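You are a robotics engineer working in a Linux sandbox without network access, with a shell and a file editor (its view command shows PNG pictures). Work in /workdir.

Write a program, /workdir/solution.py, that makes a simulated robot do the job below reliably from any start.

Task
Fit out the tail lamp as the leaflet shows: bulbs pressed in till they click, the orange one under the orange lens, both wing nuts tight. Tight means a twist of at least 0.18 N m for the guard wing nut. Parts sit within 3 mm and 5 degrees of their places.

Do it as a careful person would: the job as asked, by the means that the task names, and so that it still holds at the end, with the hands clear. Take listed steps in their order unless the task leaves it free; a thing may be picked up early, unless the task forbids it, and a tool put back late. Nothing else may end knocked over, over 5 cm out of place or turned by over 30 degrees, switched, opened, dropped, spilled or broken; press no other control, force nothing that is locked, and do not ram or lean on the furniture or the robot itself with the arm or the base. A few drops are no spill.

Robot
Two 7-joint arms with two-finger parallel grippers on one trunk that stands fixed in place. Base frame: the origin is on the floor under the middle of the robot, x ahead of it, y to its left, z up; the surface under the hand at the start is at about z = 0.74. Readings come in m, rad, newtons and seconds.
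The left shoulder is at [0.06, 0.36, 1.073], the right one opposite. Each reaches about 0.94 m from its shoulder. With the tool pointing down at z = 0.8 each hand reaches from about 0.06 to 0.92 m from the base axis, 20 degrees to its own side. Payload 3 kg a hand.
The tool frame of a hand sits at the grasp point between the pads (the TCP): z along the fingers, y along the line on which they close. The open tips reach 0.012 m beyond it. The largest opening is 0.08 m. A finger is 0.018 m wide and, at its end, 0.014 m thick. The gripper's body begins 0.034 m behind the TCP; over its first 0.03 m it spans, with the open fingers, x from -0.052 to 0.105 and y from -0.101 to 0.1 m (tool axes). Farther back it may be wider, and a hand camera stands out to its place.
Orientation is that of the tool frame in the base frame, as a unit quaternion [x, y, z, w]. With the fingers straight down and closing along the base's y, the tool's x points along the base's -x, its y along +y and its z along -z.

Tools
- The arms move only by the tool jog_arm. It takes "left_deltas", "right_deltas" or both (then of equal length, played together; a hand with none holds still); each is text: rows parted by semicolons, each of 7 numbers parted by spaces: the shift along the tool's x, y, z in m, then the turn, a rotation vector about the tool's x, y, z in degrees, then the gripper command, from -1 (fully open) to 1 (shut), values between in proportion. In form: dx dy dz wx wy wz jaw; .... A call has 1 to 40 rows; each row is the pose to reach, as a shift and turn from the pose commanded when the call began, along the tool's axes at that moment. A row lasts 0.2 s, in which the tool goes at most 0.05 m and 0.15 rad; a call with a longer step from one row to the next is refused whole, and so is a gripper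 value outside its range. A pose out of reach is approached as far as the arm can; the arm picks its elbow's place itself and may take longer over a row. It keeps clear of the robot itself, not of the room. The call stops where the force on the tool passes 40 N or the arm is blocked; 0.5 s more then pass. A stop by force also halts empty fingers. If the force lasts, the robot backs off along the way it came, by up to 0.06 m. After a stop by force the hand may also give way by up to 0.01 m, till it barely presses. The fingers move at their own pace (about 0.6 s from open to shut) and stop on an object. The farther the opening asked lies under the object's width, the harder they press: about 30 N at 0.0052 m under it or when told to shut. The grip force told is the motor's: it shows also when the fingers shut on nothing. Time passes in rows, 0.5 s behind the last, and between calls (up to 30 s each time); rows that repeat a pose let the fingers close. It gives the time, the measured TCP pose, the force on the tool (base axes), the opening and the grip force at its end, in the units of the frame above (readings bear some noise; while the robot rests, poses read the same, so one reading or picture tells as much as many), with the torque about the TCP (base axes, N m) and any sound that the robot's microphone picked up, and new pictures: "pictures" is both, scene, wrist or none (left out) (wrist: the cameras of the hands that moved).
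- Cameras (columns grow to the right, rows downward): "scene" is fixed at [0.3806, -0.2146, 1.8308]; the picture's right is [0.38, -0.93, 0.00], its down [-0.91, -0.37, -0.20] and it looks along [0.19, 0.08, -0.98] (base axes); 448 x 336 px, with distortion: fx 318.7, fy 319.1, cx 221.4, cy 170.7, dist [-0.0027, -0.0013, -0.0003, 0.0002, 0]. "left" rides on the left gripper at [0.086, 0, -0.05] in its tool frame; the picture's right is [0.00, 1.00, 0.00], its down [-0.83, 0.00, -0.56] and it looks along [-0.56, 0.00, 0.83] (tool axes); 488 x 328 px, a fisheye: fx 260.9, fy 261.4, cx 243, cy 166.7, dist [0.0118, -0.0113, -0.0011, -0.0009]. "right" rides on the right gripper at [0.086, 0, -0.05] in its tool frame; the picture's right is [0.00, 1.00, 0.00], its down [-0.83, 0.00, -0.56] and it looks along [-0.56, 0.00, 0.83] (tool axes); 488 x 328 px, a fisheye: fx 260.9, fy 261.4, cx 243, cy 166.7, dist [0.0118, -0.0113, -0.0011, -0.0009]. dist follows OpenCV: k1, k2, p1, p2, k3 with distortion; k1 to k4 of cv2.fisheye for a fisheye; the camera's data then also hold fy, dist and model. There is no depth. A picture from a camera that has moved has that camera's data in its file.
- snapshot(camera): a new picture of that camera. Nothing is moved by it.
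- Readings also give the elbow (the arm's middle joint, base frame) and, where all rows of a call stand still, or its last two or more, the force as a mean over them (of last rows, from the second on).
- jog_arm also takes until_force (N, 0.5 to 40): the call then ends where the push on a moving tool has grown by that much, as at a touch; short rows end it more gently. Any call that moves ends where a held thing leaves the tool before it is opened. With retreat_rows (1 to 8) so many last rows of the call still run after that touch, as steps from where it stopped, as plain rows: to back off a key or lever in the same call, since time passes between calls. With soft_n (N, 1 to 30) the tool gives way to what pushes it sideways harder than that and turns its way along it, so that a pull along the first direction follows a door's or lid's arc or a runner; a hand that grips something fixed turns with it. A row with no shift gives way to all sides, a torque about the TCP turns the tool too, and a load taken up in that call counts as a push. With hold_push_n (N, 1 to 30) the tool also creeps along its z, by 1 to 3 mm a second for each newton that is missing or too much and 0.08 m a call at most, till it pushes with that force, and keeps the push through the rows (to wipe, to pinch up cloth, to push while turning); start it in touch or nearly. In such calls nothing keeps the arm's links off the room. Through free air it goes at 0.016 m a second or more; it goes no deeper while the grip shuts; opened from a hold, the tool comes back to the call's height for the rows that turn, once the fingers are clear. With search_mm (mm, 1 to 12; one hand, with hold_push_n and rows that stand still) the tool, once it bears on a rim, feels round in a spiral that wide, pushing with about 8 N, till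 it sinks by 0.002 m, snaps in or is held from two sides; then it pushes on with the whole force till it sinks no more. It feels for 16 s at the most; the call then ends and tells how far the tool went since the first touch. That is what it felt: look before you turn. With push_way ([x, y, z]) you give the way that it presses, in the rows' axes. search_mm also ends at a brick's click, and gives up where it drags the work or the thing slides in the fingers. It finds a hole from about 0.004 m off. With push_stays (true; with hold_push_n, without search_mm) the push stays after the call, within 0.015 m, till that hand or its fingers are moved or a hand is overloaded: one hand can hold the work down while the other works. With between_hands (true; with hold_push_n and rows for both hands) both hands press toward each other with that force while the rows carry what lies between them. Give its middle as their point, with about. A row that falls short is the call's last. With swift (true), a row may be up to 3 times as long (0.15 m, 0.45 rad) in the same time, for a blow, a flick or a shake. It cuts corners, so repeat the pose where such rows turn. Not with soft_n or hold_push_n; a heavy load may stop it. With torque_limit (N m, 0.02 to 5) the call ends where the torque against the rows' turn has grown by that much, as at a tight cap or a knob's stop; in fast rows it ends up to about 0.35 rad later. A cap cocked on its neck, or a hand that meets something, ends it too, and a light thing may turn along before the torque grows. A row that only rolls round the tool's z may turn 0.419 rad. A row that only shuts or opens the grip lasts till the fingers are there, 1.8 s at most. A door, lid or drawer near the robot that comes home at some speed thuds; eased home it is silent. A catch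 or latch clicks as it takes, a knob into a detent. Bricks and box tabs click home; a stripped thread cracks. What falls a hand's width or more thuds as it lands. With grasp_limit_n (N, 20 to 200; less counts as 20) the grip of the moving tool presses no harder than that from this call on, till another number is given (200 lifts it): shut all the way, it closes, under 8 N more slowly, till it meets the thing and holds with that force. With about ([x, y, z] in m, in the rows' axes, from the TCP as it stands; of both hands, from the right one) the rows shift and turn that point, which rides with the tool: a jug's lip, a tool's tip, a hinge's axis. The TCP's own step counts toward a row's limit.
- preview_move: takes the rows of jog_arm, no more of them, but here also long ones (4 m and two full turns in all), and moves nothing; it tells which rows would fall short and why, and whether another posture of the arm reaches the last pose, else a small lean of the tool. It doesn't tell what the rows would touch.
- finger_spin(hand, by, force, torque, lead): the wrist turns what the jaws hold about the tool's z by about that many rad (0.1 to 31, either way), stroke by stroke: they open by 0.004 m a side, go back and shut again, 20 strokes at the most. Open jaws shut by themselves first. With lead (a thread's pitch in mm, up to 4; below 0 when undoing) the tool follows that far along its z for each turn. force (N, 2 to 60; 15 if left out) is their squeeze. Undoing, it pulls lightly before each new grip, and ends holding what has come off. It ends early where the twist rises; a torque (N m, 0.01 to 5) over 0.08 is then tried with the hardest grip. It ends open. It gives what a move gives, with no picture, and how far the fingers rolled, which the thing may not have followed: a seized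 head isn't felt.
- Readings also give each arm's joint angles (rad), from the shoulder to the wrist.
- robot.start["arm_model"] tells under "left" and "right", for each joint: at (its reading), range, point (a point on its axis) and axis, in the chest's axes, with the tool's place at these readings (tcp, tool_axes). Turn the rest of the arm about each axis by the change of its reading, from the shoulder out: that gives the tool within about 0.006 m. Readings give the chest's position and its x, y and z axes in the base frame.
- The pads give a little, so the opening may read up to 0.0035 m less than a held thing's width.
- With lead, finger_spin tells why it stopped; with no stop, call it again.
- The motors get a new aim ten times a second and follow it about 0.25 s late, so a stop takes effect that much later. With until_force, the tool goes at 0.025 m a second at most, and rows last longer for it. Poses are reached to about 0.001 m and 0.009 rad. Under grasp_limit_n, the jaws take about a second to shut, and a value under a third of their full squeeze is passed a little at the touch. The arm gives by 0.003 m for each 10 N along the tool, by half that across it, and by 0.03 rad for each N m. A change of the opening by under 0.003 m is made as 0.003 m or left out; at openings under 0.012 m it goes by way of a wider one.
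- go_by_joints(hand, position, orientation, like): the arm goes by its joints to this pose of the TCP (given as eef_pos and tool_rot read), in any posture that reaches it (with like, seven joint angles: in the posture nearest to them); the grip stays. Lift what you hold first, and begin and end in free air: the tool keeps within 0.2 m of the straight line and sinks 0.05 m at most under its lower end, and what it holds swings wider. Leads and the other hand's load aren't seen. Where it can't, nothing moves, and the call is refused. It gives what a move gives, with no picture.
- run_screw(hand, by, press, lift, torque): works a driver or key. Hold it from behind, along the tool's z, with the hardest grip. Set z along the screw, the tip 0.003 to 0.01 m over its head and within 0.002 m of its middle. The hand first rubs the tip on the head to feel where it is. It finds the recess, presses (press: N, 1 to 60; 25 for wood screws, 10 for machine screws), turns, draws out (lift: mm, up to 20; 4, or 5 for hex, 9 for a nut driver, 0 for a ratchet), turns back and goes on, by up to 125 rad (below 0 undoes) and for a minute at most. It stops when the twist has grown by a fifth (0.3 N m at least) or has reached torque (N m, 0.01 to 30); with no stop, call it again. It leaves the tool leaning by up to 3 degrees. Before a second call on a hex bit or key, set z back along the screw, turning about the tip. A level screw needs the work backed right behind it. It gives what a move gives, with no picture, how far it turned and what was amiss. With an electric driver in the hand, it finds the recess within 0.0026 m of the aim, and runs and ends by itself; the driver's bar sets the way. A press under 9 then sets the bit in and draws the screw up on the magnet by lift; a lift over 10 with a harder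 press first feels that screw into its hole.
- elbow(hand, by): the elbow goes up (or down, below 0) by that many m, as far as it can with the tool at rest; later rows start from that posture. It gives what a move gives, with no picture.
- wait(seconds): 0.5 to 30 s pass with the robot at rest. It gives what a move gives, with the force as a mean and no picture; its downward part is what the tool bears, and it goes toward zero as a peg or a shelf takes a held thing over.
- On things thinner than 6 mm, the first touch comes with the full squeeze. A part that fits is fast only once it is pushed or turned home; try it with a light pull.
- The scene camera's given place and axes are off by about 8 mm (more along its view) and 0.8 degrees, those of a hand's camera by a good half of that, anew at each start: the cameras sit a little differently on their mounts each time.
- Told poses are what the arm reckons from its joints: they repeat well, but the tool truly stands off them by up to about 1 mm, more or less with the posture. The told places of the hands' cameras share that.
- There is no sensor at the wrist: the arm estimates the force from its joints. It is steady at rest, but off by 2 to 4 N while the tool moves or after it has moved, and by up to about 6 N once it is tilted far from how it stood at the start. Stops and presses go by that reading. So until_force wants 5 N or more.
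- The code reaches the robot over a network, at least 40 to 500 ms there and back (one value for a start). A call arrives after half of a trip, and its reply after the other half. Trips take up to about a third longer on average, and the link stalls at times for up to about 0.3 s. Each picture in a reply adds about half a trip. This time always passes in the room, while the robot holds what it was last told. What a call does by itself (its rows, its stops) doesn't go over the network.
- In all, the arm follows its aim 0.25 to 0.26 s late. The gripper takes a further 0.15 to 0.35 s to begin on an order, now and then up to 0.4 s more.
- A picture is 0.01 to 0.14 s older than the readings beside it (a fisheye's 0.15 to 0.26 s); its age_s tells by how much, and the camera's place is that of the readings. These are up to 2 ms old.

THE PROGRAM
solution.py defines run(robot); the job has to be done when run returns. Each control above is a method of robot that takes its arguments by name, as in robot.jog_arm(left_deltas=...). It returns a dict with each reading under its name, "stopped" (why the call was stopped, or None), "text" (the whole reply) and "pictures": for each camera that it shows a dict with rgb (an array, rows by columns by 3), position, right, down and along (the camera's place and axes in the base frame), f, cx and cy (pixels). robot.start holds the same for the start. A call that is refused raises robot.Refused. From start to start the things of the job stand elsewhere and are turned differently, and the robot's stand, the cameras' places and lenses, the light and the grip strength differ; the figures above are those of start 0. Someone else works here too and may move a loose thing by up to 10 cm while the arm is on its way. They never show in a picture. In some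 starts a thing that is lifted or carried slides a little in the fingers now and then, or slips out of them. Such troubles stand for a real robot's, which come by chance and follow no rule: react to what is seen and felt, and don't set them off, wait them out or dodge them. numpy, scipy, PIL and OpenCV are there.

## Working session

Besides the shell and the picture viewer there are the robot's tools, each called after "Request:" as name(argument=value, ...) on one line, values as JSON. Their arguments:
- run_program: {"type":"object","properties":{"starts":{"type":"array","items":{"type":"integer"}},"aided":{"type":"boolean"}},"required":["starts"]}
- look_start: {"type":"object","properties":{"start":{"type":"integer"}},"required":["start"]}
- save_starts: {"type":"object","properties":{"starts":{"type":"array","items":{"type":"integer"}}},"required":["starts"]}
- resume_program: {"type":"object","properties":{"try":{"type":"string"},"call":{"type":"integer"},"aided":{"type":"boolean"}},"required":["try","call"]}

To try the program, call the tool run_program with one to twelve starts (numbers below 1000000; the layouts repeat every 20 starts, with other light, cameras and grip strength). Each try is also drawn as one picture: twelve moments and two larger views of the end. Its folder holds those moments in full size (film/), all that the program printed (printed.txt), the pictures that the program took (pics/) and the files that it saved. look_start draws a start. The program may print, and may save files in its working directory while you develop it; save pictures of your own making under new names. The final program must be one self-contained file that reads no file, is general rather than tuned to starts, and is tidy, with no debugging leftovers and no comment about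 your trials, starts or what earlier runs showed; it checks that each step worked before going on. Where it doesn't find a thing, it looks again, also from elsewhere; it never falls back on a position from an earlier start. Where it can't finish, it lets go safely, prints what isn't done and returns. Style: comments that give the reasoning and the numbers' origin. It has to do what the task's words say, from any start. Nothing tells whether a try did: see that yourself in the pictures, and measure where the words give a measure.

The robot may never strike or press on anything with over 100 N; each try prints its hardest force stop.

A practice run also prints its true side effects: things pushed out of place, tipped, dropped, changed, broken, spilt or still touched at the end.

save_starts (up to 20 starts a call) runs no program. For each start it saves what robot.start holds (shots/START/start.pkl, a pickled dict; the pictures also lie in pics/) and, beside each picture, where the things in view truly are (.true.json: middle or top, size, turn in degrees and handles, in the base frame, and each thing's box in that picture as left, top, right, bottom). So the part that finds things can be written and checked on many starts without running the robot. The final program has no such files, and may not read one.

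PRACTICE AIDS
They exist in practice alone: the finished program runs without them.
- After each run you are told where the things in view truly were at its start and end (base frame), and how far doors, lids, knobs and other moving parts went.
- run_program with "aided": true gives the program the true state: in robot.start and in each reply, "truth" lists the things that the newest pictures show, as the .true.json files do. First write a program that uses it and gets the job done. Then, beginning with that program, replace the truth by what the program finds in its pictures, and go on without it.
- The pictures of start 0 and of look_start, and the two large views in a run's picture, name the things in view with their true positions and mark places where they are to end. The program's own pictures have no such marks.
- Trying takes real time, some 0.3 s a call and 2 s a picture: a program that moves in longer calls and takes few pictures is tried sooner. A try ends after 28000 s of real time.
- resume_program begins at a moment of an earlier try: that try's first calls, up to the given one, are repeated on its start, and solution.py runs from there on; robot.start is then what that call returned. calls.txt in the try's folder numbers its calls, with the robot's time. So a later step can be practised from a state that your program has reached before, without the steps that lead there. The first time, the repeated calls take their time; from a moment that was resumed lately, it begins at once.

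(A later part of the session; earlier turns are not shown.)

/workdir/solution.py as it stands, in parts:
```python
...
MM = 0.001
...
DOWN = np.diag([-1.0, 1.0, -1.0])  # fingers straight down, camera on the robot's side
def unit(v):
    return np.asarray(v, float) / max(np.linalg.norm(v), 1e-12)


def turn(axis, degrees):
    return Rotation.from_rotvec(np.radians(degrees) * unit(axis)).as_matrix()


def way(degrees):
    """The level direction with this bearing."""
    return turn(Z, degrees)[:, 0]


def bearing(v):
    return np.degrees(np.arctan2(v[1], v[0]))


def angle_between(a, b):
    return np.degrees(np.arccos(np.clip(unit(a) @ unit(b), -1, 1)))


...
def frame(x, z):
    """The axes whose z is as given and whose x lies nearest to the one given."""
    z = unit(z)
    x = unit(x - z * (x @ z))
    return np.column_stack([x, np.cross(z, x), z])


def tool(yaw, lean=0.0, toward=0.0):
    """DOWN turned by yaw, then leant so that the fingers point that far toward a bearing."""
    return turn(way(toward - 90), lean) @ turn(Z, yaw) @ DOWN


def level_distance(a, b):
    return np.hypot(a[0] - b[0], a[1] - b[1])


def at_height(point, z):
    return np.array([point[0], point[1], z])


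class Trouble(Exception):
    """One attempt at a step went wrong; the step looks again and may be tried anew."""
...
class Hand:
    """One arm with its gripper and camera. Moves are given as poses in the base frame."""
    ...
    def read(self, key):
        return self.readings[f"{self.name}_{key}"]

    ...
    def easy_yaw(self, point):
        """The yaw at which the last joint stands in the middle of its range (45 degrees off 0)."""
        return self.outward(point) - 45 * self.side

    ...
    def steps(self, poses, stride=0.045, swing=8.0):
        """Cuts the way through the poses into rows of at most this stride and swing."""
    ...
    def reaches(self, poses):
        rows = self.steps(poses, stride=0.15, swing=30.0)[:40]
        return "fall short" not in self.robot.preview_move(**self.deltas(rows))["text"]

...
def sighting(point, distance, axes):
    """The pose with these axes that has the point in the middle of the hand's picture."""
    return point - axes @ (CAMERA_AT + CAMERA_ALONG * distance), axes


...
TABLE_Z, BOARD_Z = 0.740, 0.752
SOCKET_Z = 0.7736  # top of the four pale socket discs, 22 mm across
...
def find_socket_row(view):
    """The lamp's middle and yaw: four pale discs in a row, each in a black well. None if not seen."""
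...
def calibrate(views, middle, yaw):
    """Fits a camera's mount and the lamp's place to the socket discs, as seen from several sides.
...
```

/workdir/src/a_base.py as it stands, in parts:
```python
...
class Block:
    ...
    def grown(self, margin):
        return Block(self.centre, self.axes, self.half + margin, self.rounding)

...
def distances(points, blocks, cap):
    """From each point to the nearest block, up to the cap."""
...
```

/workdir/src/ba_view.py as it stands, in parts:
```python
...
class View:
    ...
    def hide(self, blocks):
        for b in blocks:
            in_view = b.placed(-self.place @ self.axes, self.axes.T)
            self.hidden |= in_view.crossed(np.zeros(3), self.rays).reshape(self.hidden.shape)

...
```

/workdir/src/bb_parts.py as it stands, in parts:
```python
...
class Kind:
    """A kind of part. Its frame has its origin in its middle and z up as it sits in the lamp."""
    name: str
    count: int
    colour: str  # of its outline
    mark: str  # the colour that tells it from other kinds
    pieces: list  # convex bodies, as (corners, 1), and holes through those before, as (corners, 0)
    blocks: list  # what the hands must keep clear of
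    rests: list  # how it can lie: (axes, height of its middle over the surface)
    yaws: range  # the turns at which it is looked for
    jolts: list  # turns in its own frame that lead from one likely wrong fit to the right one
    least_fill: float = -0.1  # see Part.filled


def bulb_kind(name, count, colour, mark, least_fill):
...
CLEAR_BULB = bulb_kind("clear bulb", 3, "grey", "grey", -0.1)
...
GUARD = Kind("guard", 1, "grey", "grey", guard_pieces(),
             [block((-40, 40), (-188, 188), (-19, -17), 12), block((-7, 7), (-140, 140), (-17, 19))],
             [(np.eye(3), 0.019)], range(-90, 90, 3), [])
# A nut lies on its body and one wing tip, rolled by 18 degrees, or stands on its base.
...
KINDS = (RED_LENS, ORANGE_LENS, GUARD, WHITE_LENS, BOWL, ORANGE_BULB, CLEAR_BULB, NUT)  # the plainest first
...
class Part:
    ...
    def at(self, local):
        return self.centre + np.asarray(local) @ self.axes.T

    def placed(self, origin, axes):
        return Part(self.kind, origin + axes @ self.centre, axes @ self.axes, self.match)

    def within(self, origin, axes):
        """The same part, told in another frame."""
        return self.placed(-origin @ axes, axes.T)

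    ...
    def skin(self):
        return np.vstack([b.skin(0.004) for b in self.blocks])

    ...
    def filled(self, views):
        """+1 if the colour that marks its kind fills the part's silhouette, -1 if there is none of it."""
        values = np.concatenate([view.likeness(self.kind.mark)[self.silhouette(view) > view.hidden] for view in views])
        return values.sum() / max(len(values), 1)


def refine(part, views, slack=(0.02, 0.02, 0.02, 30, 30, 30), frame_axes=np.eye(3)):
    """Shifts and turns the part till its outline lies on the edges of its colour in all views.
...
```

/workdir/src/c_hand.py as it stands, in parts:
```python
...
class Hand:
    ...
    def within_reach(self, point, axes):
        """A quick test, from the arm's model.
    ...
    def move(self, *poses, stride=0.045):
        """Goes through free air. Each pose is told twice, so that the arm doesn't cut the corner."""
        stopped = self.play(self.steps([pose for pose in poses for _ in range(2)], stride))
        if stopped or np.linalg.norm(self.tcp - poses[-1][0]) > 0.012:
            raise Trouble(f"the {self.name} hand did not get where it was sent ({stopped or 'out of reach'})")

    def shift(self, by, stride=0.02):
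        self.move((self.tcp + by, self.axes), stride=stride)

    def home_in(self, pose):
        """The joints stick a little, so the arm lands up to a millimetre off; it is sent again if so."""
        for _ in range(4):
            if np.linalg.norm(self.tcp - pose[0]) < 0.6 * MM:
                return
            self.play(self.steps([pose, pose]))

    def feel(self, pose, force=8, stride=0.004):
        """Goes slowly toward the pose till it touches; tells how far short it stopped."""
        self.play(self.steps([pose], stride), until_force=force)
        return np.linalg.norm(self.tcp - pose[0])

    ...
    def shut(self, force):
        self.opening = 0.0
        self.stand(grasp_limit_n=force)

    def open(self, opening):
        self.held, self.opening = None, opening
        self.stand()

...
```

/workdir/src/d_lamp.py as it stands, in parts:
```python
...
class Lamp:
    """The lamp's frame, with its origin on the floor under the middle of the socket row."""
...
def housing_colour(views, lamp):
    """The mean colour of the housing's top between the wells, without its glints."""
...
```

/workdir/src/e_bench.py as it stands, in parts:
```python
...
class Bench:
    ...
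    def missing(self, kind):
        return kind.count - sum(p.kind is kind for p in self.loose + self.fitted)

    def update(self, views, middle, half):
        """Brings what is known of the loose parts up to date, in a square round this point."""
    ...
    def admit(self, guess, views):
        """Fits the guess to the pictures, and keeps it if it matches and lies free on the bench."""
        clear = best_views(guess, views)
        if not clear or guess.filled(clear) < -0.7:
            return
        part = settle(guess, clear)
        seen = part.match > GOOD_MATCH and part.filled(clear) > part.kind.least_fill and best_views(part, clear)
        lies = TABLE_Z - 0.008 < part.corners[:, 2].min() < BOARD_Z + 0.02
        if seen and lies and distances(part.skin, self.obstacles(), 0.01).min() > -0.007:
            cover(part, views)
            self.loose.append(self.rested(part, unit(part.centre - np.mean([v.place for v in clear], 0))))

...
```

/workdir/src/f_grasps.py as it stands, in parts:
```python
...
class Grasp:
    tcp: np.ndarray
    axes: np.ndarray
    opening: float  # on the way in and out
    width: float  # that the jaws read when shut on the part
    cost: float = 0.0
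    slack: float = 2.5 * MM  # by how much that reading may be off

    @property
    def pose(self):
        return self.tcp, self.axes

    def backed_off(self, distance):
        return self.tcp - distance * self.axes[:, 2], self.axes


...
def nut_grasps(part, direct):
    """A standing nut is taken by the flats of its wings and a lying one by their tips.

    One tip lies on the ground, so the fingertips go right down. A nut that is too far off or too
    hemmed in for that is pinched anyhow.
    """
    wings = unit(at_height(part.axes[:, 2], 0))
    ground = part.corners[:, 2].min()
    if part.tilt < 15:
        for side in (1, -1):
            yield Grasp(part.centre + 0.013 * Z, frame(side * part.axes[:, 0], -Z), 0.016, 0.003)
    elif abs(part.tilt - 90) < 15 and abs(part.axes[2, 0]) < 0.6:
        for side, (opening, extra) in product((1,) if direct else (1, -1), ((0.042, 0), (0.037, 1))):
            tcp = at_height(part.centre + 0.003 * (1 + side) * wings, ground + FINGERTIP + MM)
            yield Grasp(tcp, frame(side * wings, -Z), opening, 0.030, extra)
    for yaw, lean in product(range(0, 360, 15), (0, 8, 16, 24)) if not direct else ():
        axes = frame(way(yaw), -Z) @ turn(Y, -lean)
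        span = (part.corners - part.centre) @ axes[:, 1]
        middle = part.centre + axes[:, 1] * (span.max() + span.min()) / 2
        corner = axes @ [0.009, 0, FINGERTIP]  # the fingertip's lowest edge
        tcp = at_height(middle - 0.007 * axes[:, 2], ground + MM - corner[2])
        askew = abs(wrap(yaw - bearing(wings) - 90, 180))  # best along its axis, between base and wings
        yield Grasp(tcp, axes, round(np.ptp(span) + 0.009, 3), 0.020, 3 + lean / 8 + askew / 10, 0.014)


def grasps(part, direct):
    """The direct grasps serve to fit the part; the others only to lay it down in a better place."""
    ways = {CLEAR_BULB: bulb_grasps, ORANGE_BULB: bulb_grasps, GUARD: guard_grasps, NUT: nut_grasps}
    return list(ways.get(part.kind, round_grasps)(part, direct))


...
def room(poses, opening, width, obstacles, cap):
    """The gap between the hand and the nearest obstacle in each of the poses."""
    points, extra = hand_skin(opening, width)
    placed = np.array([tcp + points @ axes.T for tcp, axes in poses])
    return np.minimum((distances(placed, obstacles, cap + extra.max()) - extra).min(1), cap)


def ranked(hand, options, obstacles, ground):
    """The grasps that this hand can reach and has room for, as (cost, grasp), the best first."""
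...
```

View /workdir/v/m.png

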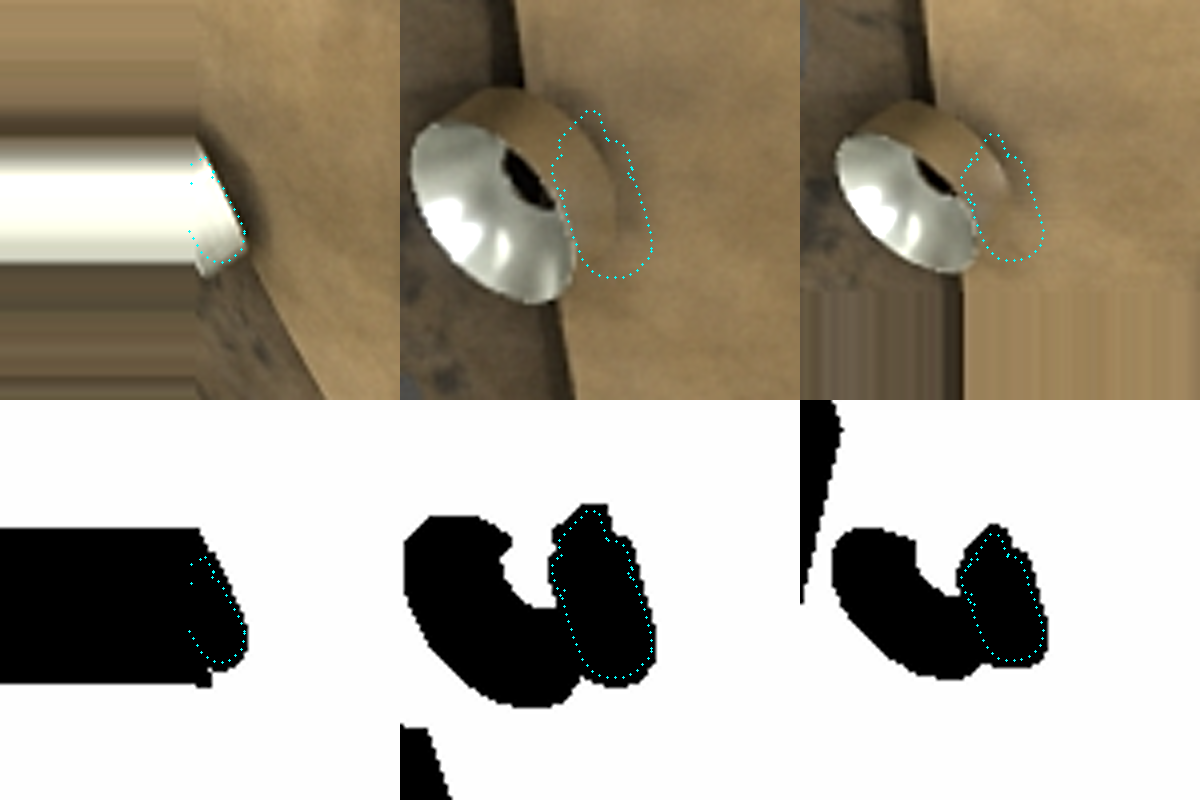

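```bash
cd /workdir && python3 - <<'E'
def sub(f,a,b):
    s=open(f).read(); assert a in s,(f,a); open(f,'w').write(s.replace(a,b))
sub('src/e_bench.py','part.filled(clear) > part.kind.least_fill','part.filled(views) > part.kind.least_fill')
E
cat > src/g_worker.py <<'E'
# ------------------------------------------------------------------------------------------------
# Moving about the bench: looking, picking up and laying down
# ------------------------------------------------------------------------------------------------

# Looks at the sockets for calibration: (place along the lamp, distance, yaw, pitch), for the left arm.
CALIBRATION_LOOKS = ((0.11, 0.2, 0, 30), (0.09, 0.17, -90, 5), (-0.08, 0.2, 0, 0), (0, 0.17, 80, 5))
# Looks over the whole bench, from 0.28 m: (x, y in the lamp's frame, pitch).
SURVEY_LOOKS = {"left": ((0, 0.27, 20), (0.14, 0.29, 5), (-0.08, 0.06, 20), (0.15, 0.05, 0)),
                "right": ((0.15, -0.03, 0), (0.12, -0.32, 5), (-0.03, -0.32, 20))}
LANE_X = -0.13  # the strip of table in front of the board, which both hands reach with ease


class Worker:
    def __init__(self, robot):
        self.readings = dict(robot.start)
        self.left, self.right = self.hands = [Hand(robot, self.readings, name) for name in ("left", "right")]
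        self.bench = None
        self.rounds = 0  # of troubles so far; looks are varied by it, so that a poor one isn't repeated

    def other(self, hand):
        return self.right if hand is self.left else self.left

    def park(self, hand):
        rest = np.array([0.42, 0.42 * hand.side, 1.0])
        if np.linalg.norm(hand.tcp - rest) > 0.02:
            self.travel(hand, (rest, DOWN), alone=False)

    def travel(self, hand, pose, alone=True):
        """Goes up, across and down. Across is as low as is clear, so that what slips doesn't fall far."""
        if alone:
            self.park(self.other(hand))
        start, (goal, axes) = hand.tcp, pose
        obstacles = self.bench.obstacles() + self.bench.ground if self.bench else []
        load = hand.held.skin[::3] if hand.held else np.zeros((1, 3))
        lowest = min(start[2], goal[2]) if self.bench else 1.0
        for floor in lowest + np.arange(0, 0.25, 0.015):
            corners = [(at_height(start, max(start[2], floor)), hand.axes), (at_height(goal, max(goal[2], floor)), axes)]
            across = hand.steps(corners, 0.02)[len(hand.steps(corners[:1], 0.02)) - 1:]
            carried = np.array([tcp + load @ rotation.T for tcp, rotation in across])
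            if min(distances(carried, obstacles, 0.02).min(),
                   room(across, round(hand.width, 2), round(hand.opening, 2), obstacles, 0.02).min()) > 0.016:
                break
        way_there = [c for c in corners if min(np.linalg.norm(c[0] - start), np.linalg.norm(c[0] - goal)) > MM]
        hand.move(*way_there, pose)

    def look(self, hand):
        view = hand.look()
        view.hide([b.grown(0.01) for b in self.other(hand).blocks])
        return view

    def look_at(self, hand, point, distance, yaw, pitch):
        hand.opening = 0.08
        self.travel(hand, sighting(point, distance, turn(Z, yaw) @ turn(Y, pitch) @ DOWN))
        return self.look(hand)

    def find_lamp(self):
        """Finds the lamp and calibrates both cameras on it. The right arm's reckoning sets the frame."""
        for x, y in ((0.6, 0), (0.6, -0.15), (0.5, 0.1), (0.7, 0), (0.45, -0.1)):
            first = self.look_at(self.right, np.array([x, y, SOCKET_Z]), 0.32, 0, 15)
            rough = find_socket_row(first)
            if rough:
                break
        else:
            raise Trouble("the lamp was not found")
        self.bench, lamps = Bench(rough), []
        for hand, views in ((self.right, [first]), (self.left, [])):
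            hand.bias = np.zeros(3)
            for y, distance, yaw, pitch in CALIBRATION_LOOKS + ((0, 0.3, 0, 15),) * (not views):
                point = rough.at(0.01 * (self.rounds % 3), y * hand.side, SOCKET_Z)
                views.append(self.look_at(hand, point, distance, yaw * hand.side, pitch))
            hand.mount, lamp = calibrate(views, rough)
            hand.dark_grey = housing_colour(views, lamp)
            lamps.append(lamp)
        self.left.bias = lamps[1].middle - lamps[0].middle
        self.bench = Bench(lamps[0])

    def survey(self):
        """Looks over the whole bench; after troubles, from other places that reach farther out."""
        spread, farther = ((1, 0), (1.25, 0), (1, -0.1), (0.8, 0.03))[self.rounds % 4]
        views = []
        for hand in sorted(self.hands, key=lambda h: abs(h.tcp[1] - 0.42 * h.side), reverse=True):
            for x, y, pitch in SURVEY_LOOKS[hand.name]:
                views.append(self.look_at(hand, self.bench.lamp.at(x + farther, y * spread, BOARD_Z), 0.28, 0, pitch))
        self.bench.update(views, self.bench.lamp.at(0, 0, 0), 0.6)

    def close_views(self, hand, part):
        """Two views from a quarter turn apart, as near and as upright as there is room and reach for."""
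        outward, views = hand.outward(part.centre), []
        sides = sorted((1, -1), key=lambda s: angle_between(hand.axes[:, 0], -way(outward + 45 * s)))
        nearest, spread, swing = (0.2, 0.08, 20) if part.kind is GUARD else (0.15, 0, 45)
        for side in sides:
            yaw = outward + swing * side + (0, -25, 25)[self.rounds % 3]
            point = part.centre + spread * side * unit(part.axes[:, 1] * part.axes[1, 1])
            poses = [sighting(point, nearest + farther, tool(yaw, lean, outward))
                     for farther in (0, 0.03, 0.06, 0.1) for lean in (0, 12, 24, 36)]
            gaps = room(poses, 0.08, 0.08, self.bench.obstacles(), 0.02)
            good = [pose for pose, gap in zip(poses, gaps) if gap > 0.016 and hand.within_reach(*pose)]
            if not good:
                raise Trouble(f"the {hand.name} hand can't look at the {part.kind.name}")
            hand.opening = 0.08
            self.travel(hand, good[0])
            views.append(self.look(hand))
        return views

    def inspect(self, hand, part):
        """Looks closely at a part and its neighbours; gives those that were seen anew."""
        before = list(self.bench.loose)
        self.bench.update(self.close_views(hand, part), part.centre, 0.05)
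        return [p for p in self.bench.loose if p not in before and level_distance(p.centre, part.centre) < 0.06]

    def best_grasp(self, parts, hands, direct, seats=None):
        """The best (hand, part, grasp), or None. With seats, the hand must also be able to put it there."""
        options = [(cost, hand, part, grasp) for part in parts for hand in hands
                   for cost, grasp in ranked(hand, grasps(part, direct), self.bench.obstacles([part]), self.bench.ground)]
        for _, hand, part, grasp in sorted(options, key=lambda option: option[0]):
            if not seats or self.placings(hand, part.within(*grasp.pose), seats(part.kind), grasp.width):
                return hand, part, grasp
        return None

    def placings(self, hand, held, seats, width):
        """The hand's poses that bring the held part to one of these seats, the best first."""
        options = []
        for seat in seats:
            axes = seat.axes @ held.axes.T
            options.append(Grasp(seat.centre - axes @ held.centre, axes, round(width + 0.009, 3), round(width, 3)))
        return [grasp for _, grasp in ranked(hand, options, self.bench.obstacles(), self.bench.ground)]

    def fetch(self, kinds, hands, seats=None):
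        """Takes up a part so that one of these hands can fit it, and gives that hand.

        The easiest part goes first, which makes room round the others. One that lies badly is first
        laid in the lane.
        """
        inspected = {}
        for _ in range(12):
            if not any(p.kind in kinds for p in self.bench.loose):
                self.survey()
            parts = [p for p in self.bench.loose if p.kind in kinds]
            if not parts:
                raise Trouble(f"no {kinds[0].name} is in sight")
            direct = self.best_grasp(parts, hands, True, seats)
            plan = direct or self.best_grasp(parts, self.hands, False)
            unseen = [p for p in parts if p not in inspected]
            if not plan and not unseen:
                raise Trouble(f"there is no room to take the {parts[0].kind.name}")
            hand, part, grasp = plan or (self.left if unseen[0].centre[1] > 0 else self.right, unseen[0], None)
            if inspected.get(part) is not hand:
                inspected.update({p: hand for p in self.inspect(hand, part)})
                continue
            self.pick(hand, part, grasp)
            if direct:
                return hand
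            self.lay_down(hand, hands)
            inspected = {}
        raise Trouble(f"the {kinds[0].name} could not be brought to lie well")

    def pick(self, hand, part, grasp):
        hand.opening = grasp.opening
        self.travel(hand, grasp.backed_off(0.04))
        hand.home_in(grasp.backed_off(0.04))
        # A last look, since someone may have moved the part while the arm was on its way.
        view = self.look(hand)
        again = refine(part, [view], (0.01, 0.01, 0.001, 3, 3, 20))
        if again.match < 0.35 or np.linalg.norm(again.centre - part.centre) > 3.5 * MM:
            self.bench.loose.remove(part)
            raise Trouble(f"the {part.kind.name} is no longer where it was seen")
        short = hand.feel(grasp.backed_off(-grasp.feel), force=7 if grasp.feel else 10) - grasp.feel
        if short > 3 * MM:
            raise Trouble(f"the fingers met something {short / MM:.0f} mm over the {part.kind.name}")
        hand.shut(part.kind.grip)
        if abs(hand.width - grasp.width) > grasp.slack:
            raise Trouble(f"the grip on the {part.kind.name} reads {hand.width / MM:.1f} mm")
        # The pads have centred and squared the part between them.
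        hand.held = part.within(hand.tcp, grasp.axes)
        hand.held.centre[1] = part.within(*grasp.pose).centre[1]
        self.bench.loose.remove(part)
        hand.shift(0.03 * Z)

    def lower(self, hand, pose, beyond=2 * MM, start=0.02):
        """Lowers the held part till it touches; tells how far over the pose that was."""
        tcp, axes = pose
        self.travel(hand, (tcp + start * Z, axes))
        hand.home_in((tcp + start * Z, axes))
        hand.feel((tcp - beyond * Z, axes), stride=0.003)
        return hand.tcp[2] - tcp[2]

    def let_go(self, hand, spread=0.009):
        hand.open(min(0.08, hand.width + spread))
        hand.shift(-0.04 * hand.axes[:, 2])

    def lay_down(self, hand, next_hands, orientations=None):
        """Lays the held part on a free spot of the lane, turned so that the next grasp is an easy one."""
        held, width, obstacles, options = hand.held, round(hand.width, 3), self.bench.obstacles(), []
        for x, y in product((LANE_X, LANE_X - 0.05), np.arange(-0.24, 0.33, 0.04)):
            spot = self.bench.lamp.at(x, y, TABLE_Z)
            if not all(0.38 < level_distance(spot, h.shoulder) < 0.68 for h in (hand, next_hands[0])):
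                continue
            yaws = (0, 180) + np.array(bearing(Y) - bearing(hand.axes @ held.axes[:, 1])) if held.kind is GUARD else range(0, 360, 30)
            for axes in orientations(spot) if orientations else [turn(Z, yaw) @ hand.axes for yaw in yaws]:
                turned_part = held.placed(np.zeros(3), axes)
                tcp = spot - at_height(turned_part.centre, turned_part.skin[:, 2].min())
                part = held.placed(tcp, axes)
                gap = distances(part.skin[::5], obstacles, 0.06).min()
                wring = min([next_hands[0].wring(*g.pose) for g in grasps(part, True)[::20]], default=0)
                if gap > 0.015:
                    cost = (0.06 - gap) * 200 + level_distance(spot, hand.tcp) * 5 + (wring / 90) ** 2
                    options.append(Grasp(tcp, axes, round(width + 0.01, 3), width, cost))
        options.sort(key=lambda option: option.cost)
        for _, placing in ranked(hand, options[:60], obstacles, []):
            if hand.reaches(placing.pose):
                self.lower(hand, placing.pose, beyond=0.0)
                self.bench.loose.append(held.placed(hand.tcp, hand.axes))
                return self.let_go(hand, 0.01)
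        raise Trouble(f"there is no free spot for the {held.kind.name}")


E
python3 - <<'E'
def sub(f,a,b):
    s=open(f).read(); assert a in s,(f,a); open(f,'w').write(s.replace(a,b))
import os; os.chdir('/workdir')
sub('src/f_grasps.py','''    slack: float = 2.5 * MM  # by how much that reading may be off
''','''    slack: float = 2.5 * MM  # by how much that reading may be off
    feel: float = 0.0  # how much deeper the fingers may go, to rest on what is under them
''')
sub('src/bb_parts.py','''    least_fill: float = -0.1  # see Part.filled
''','''    least_fill: float = -0.1  # see Part.filled
    grip: float = 25  # N
''')
sub('src/bb_parts.py','range(-90, 90, 3), [])','range(-90, 90, 3), [], grip=60)')
sub('src/f_grasps.py','opening, 0.030, extra)','opening, 0.030, extra, feel=3 * MM)')
sub('src/f_grasps.py','askew / 10, 0.014)','askew / 10, 0.014, 3 * MM)')
sub('src/f_grasps.py','ground = part.corners[:, 2].min()','ground = part.skin[:, 2].min()')
E
cat > dev/rec.py <<'E'
# ---- dev recorder
import pickle as _pk, time as _tm
np.set_printoptions(precision=4, suppress=True, linewidth=200)
REC=dict(n=0,truth=[],t0=_tm.time(),w=None,tag='',quiet=False)
_NAMES={'clear bulb':'clear bulb','orange bulb':'orange bulb','bowl':'reflector bowl','wing nut':'guard wing nut','guard':'lamp guard'}
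def say(*a): print('[%5.0f %4.0f]'%(REC['w'].readings['time'],_tm.time()-REC['t0']),*a,flush=True)
def true_of(part):
    ts=[t for t in REC['truth'] if t['name']==_NAMES.get(part.kind.name,part.kind.name)]
    return min(ts,key=lambda t:np.linalg.norm(part.centre-t['centre'])) if ts else None
def cmp(part):
    t=true_of(part)
    return '%s at %s tilt %.0f m%.2f'%(part.kind.name,part.centre,part.tilt,part.match)+(' | err %s true tilt %s yaw %s'%(np.round((part.centre-t['centre'])*1000,1),t['tilt'],t['yaw']) if t else '')
class _Robot:
    def __init__(s,r): s.r=r; s.Refused=r.Refused; s.start=r.start; s.calls=0
    def __getattr__(s,k):
        f=getattr(s.r,k)
        def g(**kw):
            s.calls+=1; out=f(**kw)
            if k=='snapshot':
                REC['truth']=out.get('truth') or []; w=REC['w']; h=w.left if kw['camera']=='left' else w.right
                import inspect as _in
                tag='/'.join(fr.function for fr in _in.stack()[2:6])
                _pk.dump(dict(pic=out['pictures'][kw['camera']],truth=REC['truth'],tag=tag,state=state(w),hand=h.name),open('look_%04d.pkl'%s.calls,'wb'))
            elif k=='jog_arm':
                if out.get('heard'): say('   heard',out['heard'],'call',s.calls)
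                st=out['stopped'] or ''
                if st and not any(x in st for x in ('changed by as much','sank and bears')): say('   stopped:',st[:150],'call',s.calls)
            return out
        return g
def _p(p): return None if p is None else (KINDS.index(p.kind),p.centre,p.axes)
def state(w):
    b=w.bench
    return dict(hands={h.name:dict(tcp=h.tcp,axes=h.axes,width=h.width,opening=h.opening,mount=h.mount,dark_grey=h.dark_grey,bias=h.bias,held=_p(h.held)) for h in w.hands},
        lamp=b and (b.lamp.middle,b.lamp.yaw),loose=b and [_p(p) for p in b.loose],fitted=b and [_p(p) for p in b.fitted],rounds=w.rounds)
def restore(w,st):
    P=lambda p: p and Part(KINDS[p[0]],p[1],p[2])
    for h in w.hands:
        for k in ('opening','mount','dark_grey','bias'): setattr(h,k,st['hands'][h.name][k])
        h.held=P(st['hands'][h.name]['held'])
    w.bench=Bench(Lamp(*st['lamp'])); w.bench.loose=[P(p) for p in st['loose']]; w.bench.fitted=[P(p) for p in st['fitted']]; w.rounds=st['rounds']
_init=Worker.__init__
def _i(s,robot):
    REC['w']=s; REC['t0']=_tm.time(); REC['robot']=_Robot(robot); _init(s,REC['robot'])
Worker.__init__=_i
def wrap_log(cls,name,before=None,after=None):
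    f=getattr(cls,name)
    def g(s,*a,**k):
        if before: before(s,*a,**k)
        out=f(s,*a,**k)
        if after: after(s,out,*a,**k)
        return out
    setattr(cls,name,g)
wrap_log(Worker,'find_lamp',after=lambda s,o:say('lamp',s.bench.lamp.middle,round(s.bench.lamp.yaw,2),'bias',s.left.bias*1000))
wrap_log(Worker,'survey',after=lambda s,o:say('survey missing',[(k.name,s.bench.missing(k)) for k in KINDS if s.bench.missing(k)],'call',REC['robot'].calls))
wrap_log(Worker,'inspect',after=lambda s,o,h,p:say('  inspect',h.name,[cmp(q) for q in o if q.kind is p.kind] or 'LOST '+cmp(p)))
wrap_log(Worker,'pick',before=lambda s,h,p,g:say('  pick',h.name,p.kind.name,'call',REC['robot'].calls,'tcp',g.tcp,'lean %.0f open %.0f w %.0f cost %.1f feel %.0f'%(angle_between(g.axes[:,2],-Z),g.opening*1e3,g.width*1e3,g.cost,g.feel*1e3)))
wrap_log(Hand,'shut',after=lambda s,o,f:say('    shut',s.name,s.width,s.read('finger_force'),'z %.4f'%s.tcp[2],'F',s.read('contact_force')))
wrap_log(Worker,'lower',after=lambda s,o,h,p,**k:say('    lowered',h.name,'over %.1f'%(o*1000),'xy err',np.round((h.tcp-p[0])[:2]*1000,1),'at',p[0]))
E
cat > dev/build.sh <<'E'
#!/bin/sh
# usage: dev/build.sh [extra dev files]; builds solution.py
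cd /workdir
if [ $# -eq 0 ]; then cat src/*.py > solution.py; else cat src/*.py dev/rec.py "$@" > solution.py; fi
python3 -c "compile(open('solution.py').read(),'s','exec')" && wc -l solution.py
E
chmod +x dev/build.sh
cat > dev/e1.py <<'E'
def run(robot):
    w=Worker(robot); w.find_lamp(); w.survey(); L=w.left
    # wrap test
    w.travel(L,(np.array([0.5,0.25,0.95]),tool(L.easy_yaw(np.array([0.5,0.25,0.95]))-130)))
    t=w.readings['time']; goal=(np.array([0.5,0.2,0.95]),tool(L.easy_yaw(np.array([0.5,0.2,0.95]))+130))
    try: L.move(goal); say('wrap ok',angle_between(L.axes[:,0],goal[1][:,0]),w.readings['time']-t,L.read('joint angles'))
    except Trouble as e: say('wrap',e)
    w.fetch([CLEAR_BULB],[L]); w.lay_down(L,[L])
    def fresh():
        p=[p for p in w.bench.loose if p.kind is CLEAR_BULB][-1]
        return [q for q in w.inspect(L,p) if q.kind is CLEAR_BULB][-1]
    for name,rise,roll,along in (('r12',12,0,3),('r13.5',13.5,0,3),('r15',15,0,3),('r14.5c',14.5,0,-6),('r17',17,0,3),('end',5,0,0),('blade',6,0,-23)):
        try:
            p=fresh(); dome=p.axes[:,2]
            if name=='end': gs=[g for g in grasps(p,False) if g.width>0.04]
            else:
                gs=[Grasp(p.centre+(along*dome+rise*Z)*MM,frame(s*dome,-Z),0.026,0.019 if name!='blade' else 0.003,0,0.012) for s in (1,-1)]
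            g=ranked(L,gs,w.bench.obstacles([p]),w.bench.ground)[0][1]
            say('==',name); w.pick(L,p,g); L.shift(0.04*Y); L.shift(-0.04*Y); w.look(L); say('    held',cmp(L.held.placed(L.tcp,L.axes)),L.width)
            w.lay_down(L,[L])
        except Trouble as e:
            say('TROUBLE',e); L.open(0.03); L.shift(0.04*Z)
            if w.bench.missing(CLEAR_BULB): w.bench.loose.append(p)
E
dev/build.sh dev/e1.py
```

```text
1241 solution.py
```

Request:
run_program(starts=[0,3], aided=true)

```text
start 0: the program crashed; ended at 116 s after 64 calls; force stops 0; side effects: none; picture: runs/019_start0/film.png
truly, at the start (base frame, m): lamp guard middle [0.82, -0.03, 0.771], turned -90.0 degrees; reflector bowl middle [0.64, -0.378, 0.763], turned 157.0 degrees; orange lens middle [0.703, -0.076, 0.767], turned -7.0 degrees; reflector bowl middle [0.543, -0.421, 0.761], turned -39.0 degrees; red lens middle [0.703, 0.155, 0.767], turned 168.0 degrees; reflector bowl middle [0.759, -0.262, 0.763], turned 90.0 degrees; red lens middle [0.715, -0.18, 0.767], turned -90.0 degrees; reflector bowl middle [0.764, -0.407, 0.763], turned 115.0 degrees; white lens middle [0.715, 0.02, 0.767], turned -90.0 degrees; orange bulb middle [0.624, 0.402, 0.75], turned 88.0 degrees; clear bulb middle [0.496, 0.086, 0.75], turned -85.0 degrees; clear bulb middle [0.557, 0.239, 0.762], turned -154.0 degrees; clear bulb middle [0.519, 0.232, 0.75], turned 114.0 degrees; guard wing nut middle [0.686, 0.269, 0.759], turned 113.0 degrees; guard wing nut middle [0.732, 0.249, 0.759], turned 8.0 degrees; tail lamp housing middle [0.599, -0.024, 0.782], turned -90.0 degrees
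truly, at the end (base frame, m): lamp guard middle [0.82, -0.03, 0.771], turned -90.0 degrees; reflector bowl middle [0.64, -0.378, 0.763], turned 157.0 degrees; orange lens middle [0.703, -0.076, 0.767], turned -7.0 degrees; reflector bowl middle [0.543, -0.421, 0.761], turned -39.0 degrees; red lens middle [0.703, 0.155, 0.767], turned 168.0 degrees; reflector bowl middle [0.759, -0.262, 0.763], turned 90.0 degrees; red lens middle [0.715, -0.18, 0.767], turned -90.0 degrees; reflector bowl middle [0.764, -0.407, 0.763], turned 115.0 degrees; white lens middle [0.715, 0.02, 0.767], turned -90.0 degrees; orange bulb middle [0.624, 0.402, 0.75], turned 88.0 degrees; clear bulb middle [0.479, 0.09, 0.75], turned 4.0 degrees; clear bulb middle [0.557, 0.239, 0.762], turned -154.0 degrees; clear bulb middle [0.519, 0.232, 0.75], turned 114.0 degrees; guard wing nut middle [0.686, 0.269, 0.759], turned 113.0 degrees; guard wing nut middle [0.732, 0.249, 0.759], turned 8.0 degrees; tail lamp housing middle [0.599, -0.024, 0.782], turned -90.0 degrees
[   39   35] lamp [ 0.6034 -0.0296  0.7736] -0.18 bias [-0.7887 -0.3737  0.    ]
[   60   57] survey missing [('bowl', 1)] call 37
[   78   69] wrap ok 0.3370276876652571 7.200000000000003 [0.56, -0.054, -0.211, 2.484, -0.017, 0.709, 1.501]
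[   85   78]   inspect left LOST clear bulb at [0.7384 0.5641 0.7657] tilt 74 m0.52 | err [181.4 325.1   3.7] true tilt 90 yaw -154.0
[   94   86]   inspect left ['clear bulb at [0.496  0.086  0.7499] tilt 90 m0.95 | err [ 0.  -0.  -0.1] true tilt 90 yaw -85.0']
[   94   86]   pick left clear bulb call 48 tcp [0.4939 0.0918 0.7577] lean 12 open 28 w 19 cost 2.5 feel 0
[  103   93]     shut left 0.0192 23.1 z 0.7579 F [0.5, 2.1, -0.2]
[  108  100]     lowered left over -0.4 xy err [-0.2  0.1] at [0.4716 0.0967 0.758 ]
[  116  108]   inspect left ['clear bulb at [0.4788 0.0904 0.75  ] tilt 90 m0.95 | err [-0.2  0.4 -0. ] true tilt 90 yaw 4.0']
Traceback (most recent call last):
  File "solution.py", line 1236, in run
    g=ranked(L,gs,w.bench.obstacles([p]),w.bench.ground)[0][1]
      ~~~~~~~~~~~~~~~~~~~~~~~~~~~~~~~~~~~~~~~~~~~~~~~~~~^^^
IndexError: list index out of range

start 3: the program ran to its end; ended at 279 s after 181 calls; force stops 1, the hardest at 48 N; side effects: none; picture: runs/019_start3/film.png
truly, at the start (base frame, m): lamp guard middle [0.77, -0.03, 0.771], turned -90.0 degrees; reflector bowl middle [0.545, -0.28, 0.763], turned -90.0 degrees; orange lens middle [0.665, -0.08, 0.767], turned -90.0 degrees; reflector bowl middle [0.514, -0.362, 0.763], turned 28.0 degrees; red lens middle [0.658, 0.142, 0.767], turned -19.0 degrees; reflector bowl middle [0.668, -0.263, 0.763], turned -159.0 degrees; red lens middle [0.665, -0.18, 0.767], turned -90.0 degrees; reflector bowl middle [0.725, -0.354, 0.763], turned -141.0 degrees; white lens middle [0.665, 0.02, 0.767], turned -90.0 degrees; orange bulb middle [0.466, 0.219, 0.75], turned -162.0 degrees; clear bulb middle [0.449, 0.075, 0.75], turned -50.0 degrees; clear bulb middle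 [0.587, 0.337, 0.762], turned -95.0 degrees; clear bulb middle [0.46, 0.312, 0.75], turned 148.0 degrees; guard wing nut middle [0.644, 0.355, 0.759], turned 163.0 degrees; guard wing nut middle [0.707, 0.284, 0.759], turned 44.0 degrees; tail lamp housing middle [0.549, -0.024, 0.782], turned -90.0 degrees
truly, at the end (base frame, m): lamp guard middle [0.77, -0.03, 0.771], turned -90.0 degrees; reflector bowl middle [0.545, -0.28, 0.763], turned -90.0 degrees; orange lens middle [0.665, -0.08, 0.767], turned -90.0 degrees; reflector bowl middle [0.514, -0.362, 0.763], turned 28.0 degrees; red lens middle [0.658, 0.142, 0.767], turned -19.0 degrees; reflector bowl middle [0.668, -0.263, 0.763], turned -159.0 degrees; red lens middle [0.665, -0.18, 0.767], turned -90.0 degrees; reflector bowl middle [0.725, -0.354, 0.763], turned -141.0 degrees; white lens middle [0.665, 0.02, 0.767], turned -90.0 degrees; orange bulb middle [0.466, 0.219, 0.75], turned -162.0 degrees; clear bulb middle [0.449, 0.075, 0.75], turned -50.0 degrees; clear bulb middle [0.374, 0.13, 0.75], turned 151.0 degrees; clear bulb middle [0.46, 0.312, 0.75], turned 148.0 degrees; guard wing nut middle [0.641, 0.356, 0.759], turned 163.0 degrees; guard wing nut middle [0.706, 0.282, 0.759], turned 44.0 degrees; tail lamp housing middle [0.549, -0.024, 0.782], turned -90.0 degrees
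317 0.75  ] tilt 90 m0.93 | err [-0.9  1.7 -0. ] true tilt 90 yaw 149.0']
[  166  157] == r15
[  166  157]   pick left clear bulb call 104 tcp [0.3695 0.1292 0.765 ] lean 0 open 26 w 19 cost 0.0 feel 0
[  177  164]     shut left 0.0174 23.8 z 0.7654 F [0.2, 3.0, 2.3]
[  181  169]     held clear bulb at [0.3711 0.1319 0.7796] tilt 90 m0.93 | err [ 0.1  0.9 -0.4] true tilt 90 yaw 147.0 0.0174
[  189  178]     lowered left over -0.2 xy err [-0.2  0. ] at [0.3709 0.1289 0.7655]
[  197  185]   inspect left ['clear bulb at [0.3712 0.1323 0.75  ] tilt 90 m0.88 | err [-0.8  1.3 -0. ] true tilt 90 yaw 148.0']
[  197  185] == r14.5c
[  197  185]   pick left clear bulb call 126 tcp [0.3743 0.1374 0.7645] lean 0 open 26 w 19 cost 0.0 feel 0
[  207  193]     shut left 0.0189 24.0 z 0.7641 F [0.2, 2.7, 1.9]
[  211  199]     held clear bulb at [0.3708 0.1327 0.7806] tilt 90 m0.88 | err [-0.2  0.7  0.6] true tilt 90 yaw 148.0 0.0189
[  215  204]     lowered left over 0.3 xy err [-0.1  0.1] at [0.3753 0.1361 0.7642]
[  223  211]   inspect left ['clear bulb at [0.3694 0.1327 0.7499] tilt 90 m0.92 | err [-0.6  1.7 -0.1] true tilt 90 yaw 148.0']
[  223  211] == r17
[  223  211]   pick left clear bulb call 144 tcp [0.3679 0.1301 0.7669] lean 0 open 26 w 19 cost 0.0 feel 0
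[  232  219]    stopped: stopped in row 1 (left hand): the force on the tool passed its limit at 48 N (the readings are from after the stop); the commanded pose is now the mea call 149
[  234  219]     shut left 0.0 13.1 z 0.7721 F [-2.4, 3.5, 2.9]
[  234  219] TROUBLE the grip on the clear bulb reads 0.0 mm
[  242  227]   inspect left ['clear bulb at [0.3609 0.1379 0.7499] tilt 90 m0.91 | err [-1.1  0.9 -0.1] true tilt 90 yaw 148.0']
[  242  227] == end
[  242  227]   pick left clear bulb call 155 tcp [0.3609 0.1379 0.7549] lean 0 open 54 w 45 cost 6.0 feel 0
[  250  233]     shut left 0.0448 24.3 z 0.7555 F [0.3, 3.5, 4.2]
[  254  239]     held clear bulb at [0.3603 0.1372 0.7794] tilt 90 m0.91 | err [-0.7  1.2  0.4] true tilt 90 yaw 148.0 0.0448
[  258  244]     lowered left over 0.1 xy err [0.8 0.4] at [0.372  0.1317 0.7555]
[  266  252]   inspect left ['clear bulb at [0.3732 0.1318 0.7499] tilt 90 m0.95 | err [-0.8  0.8 -0.1] true tilt 90 yaw 148.0']
[  266  252] == blade
[  266  252]   pick left clear bulb call 173 tcp [0.3852 0.1514 0.7559] lean 0 open 26 w 3 cost 0.0 feel 0
[  276  259]     shut left 0.0153 23.5 z 0.7557 F [-1.3, 2.2, 3.0]
[  276  259] TROUBLE the grip on the clear bulb reads 15.3 mm
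```

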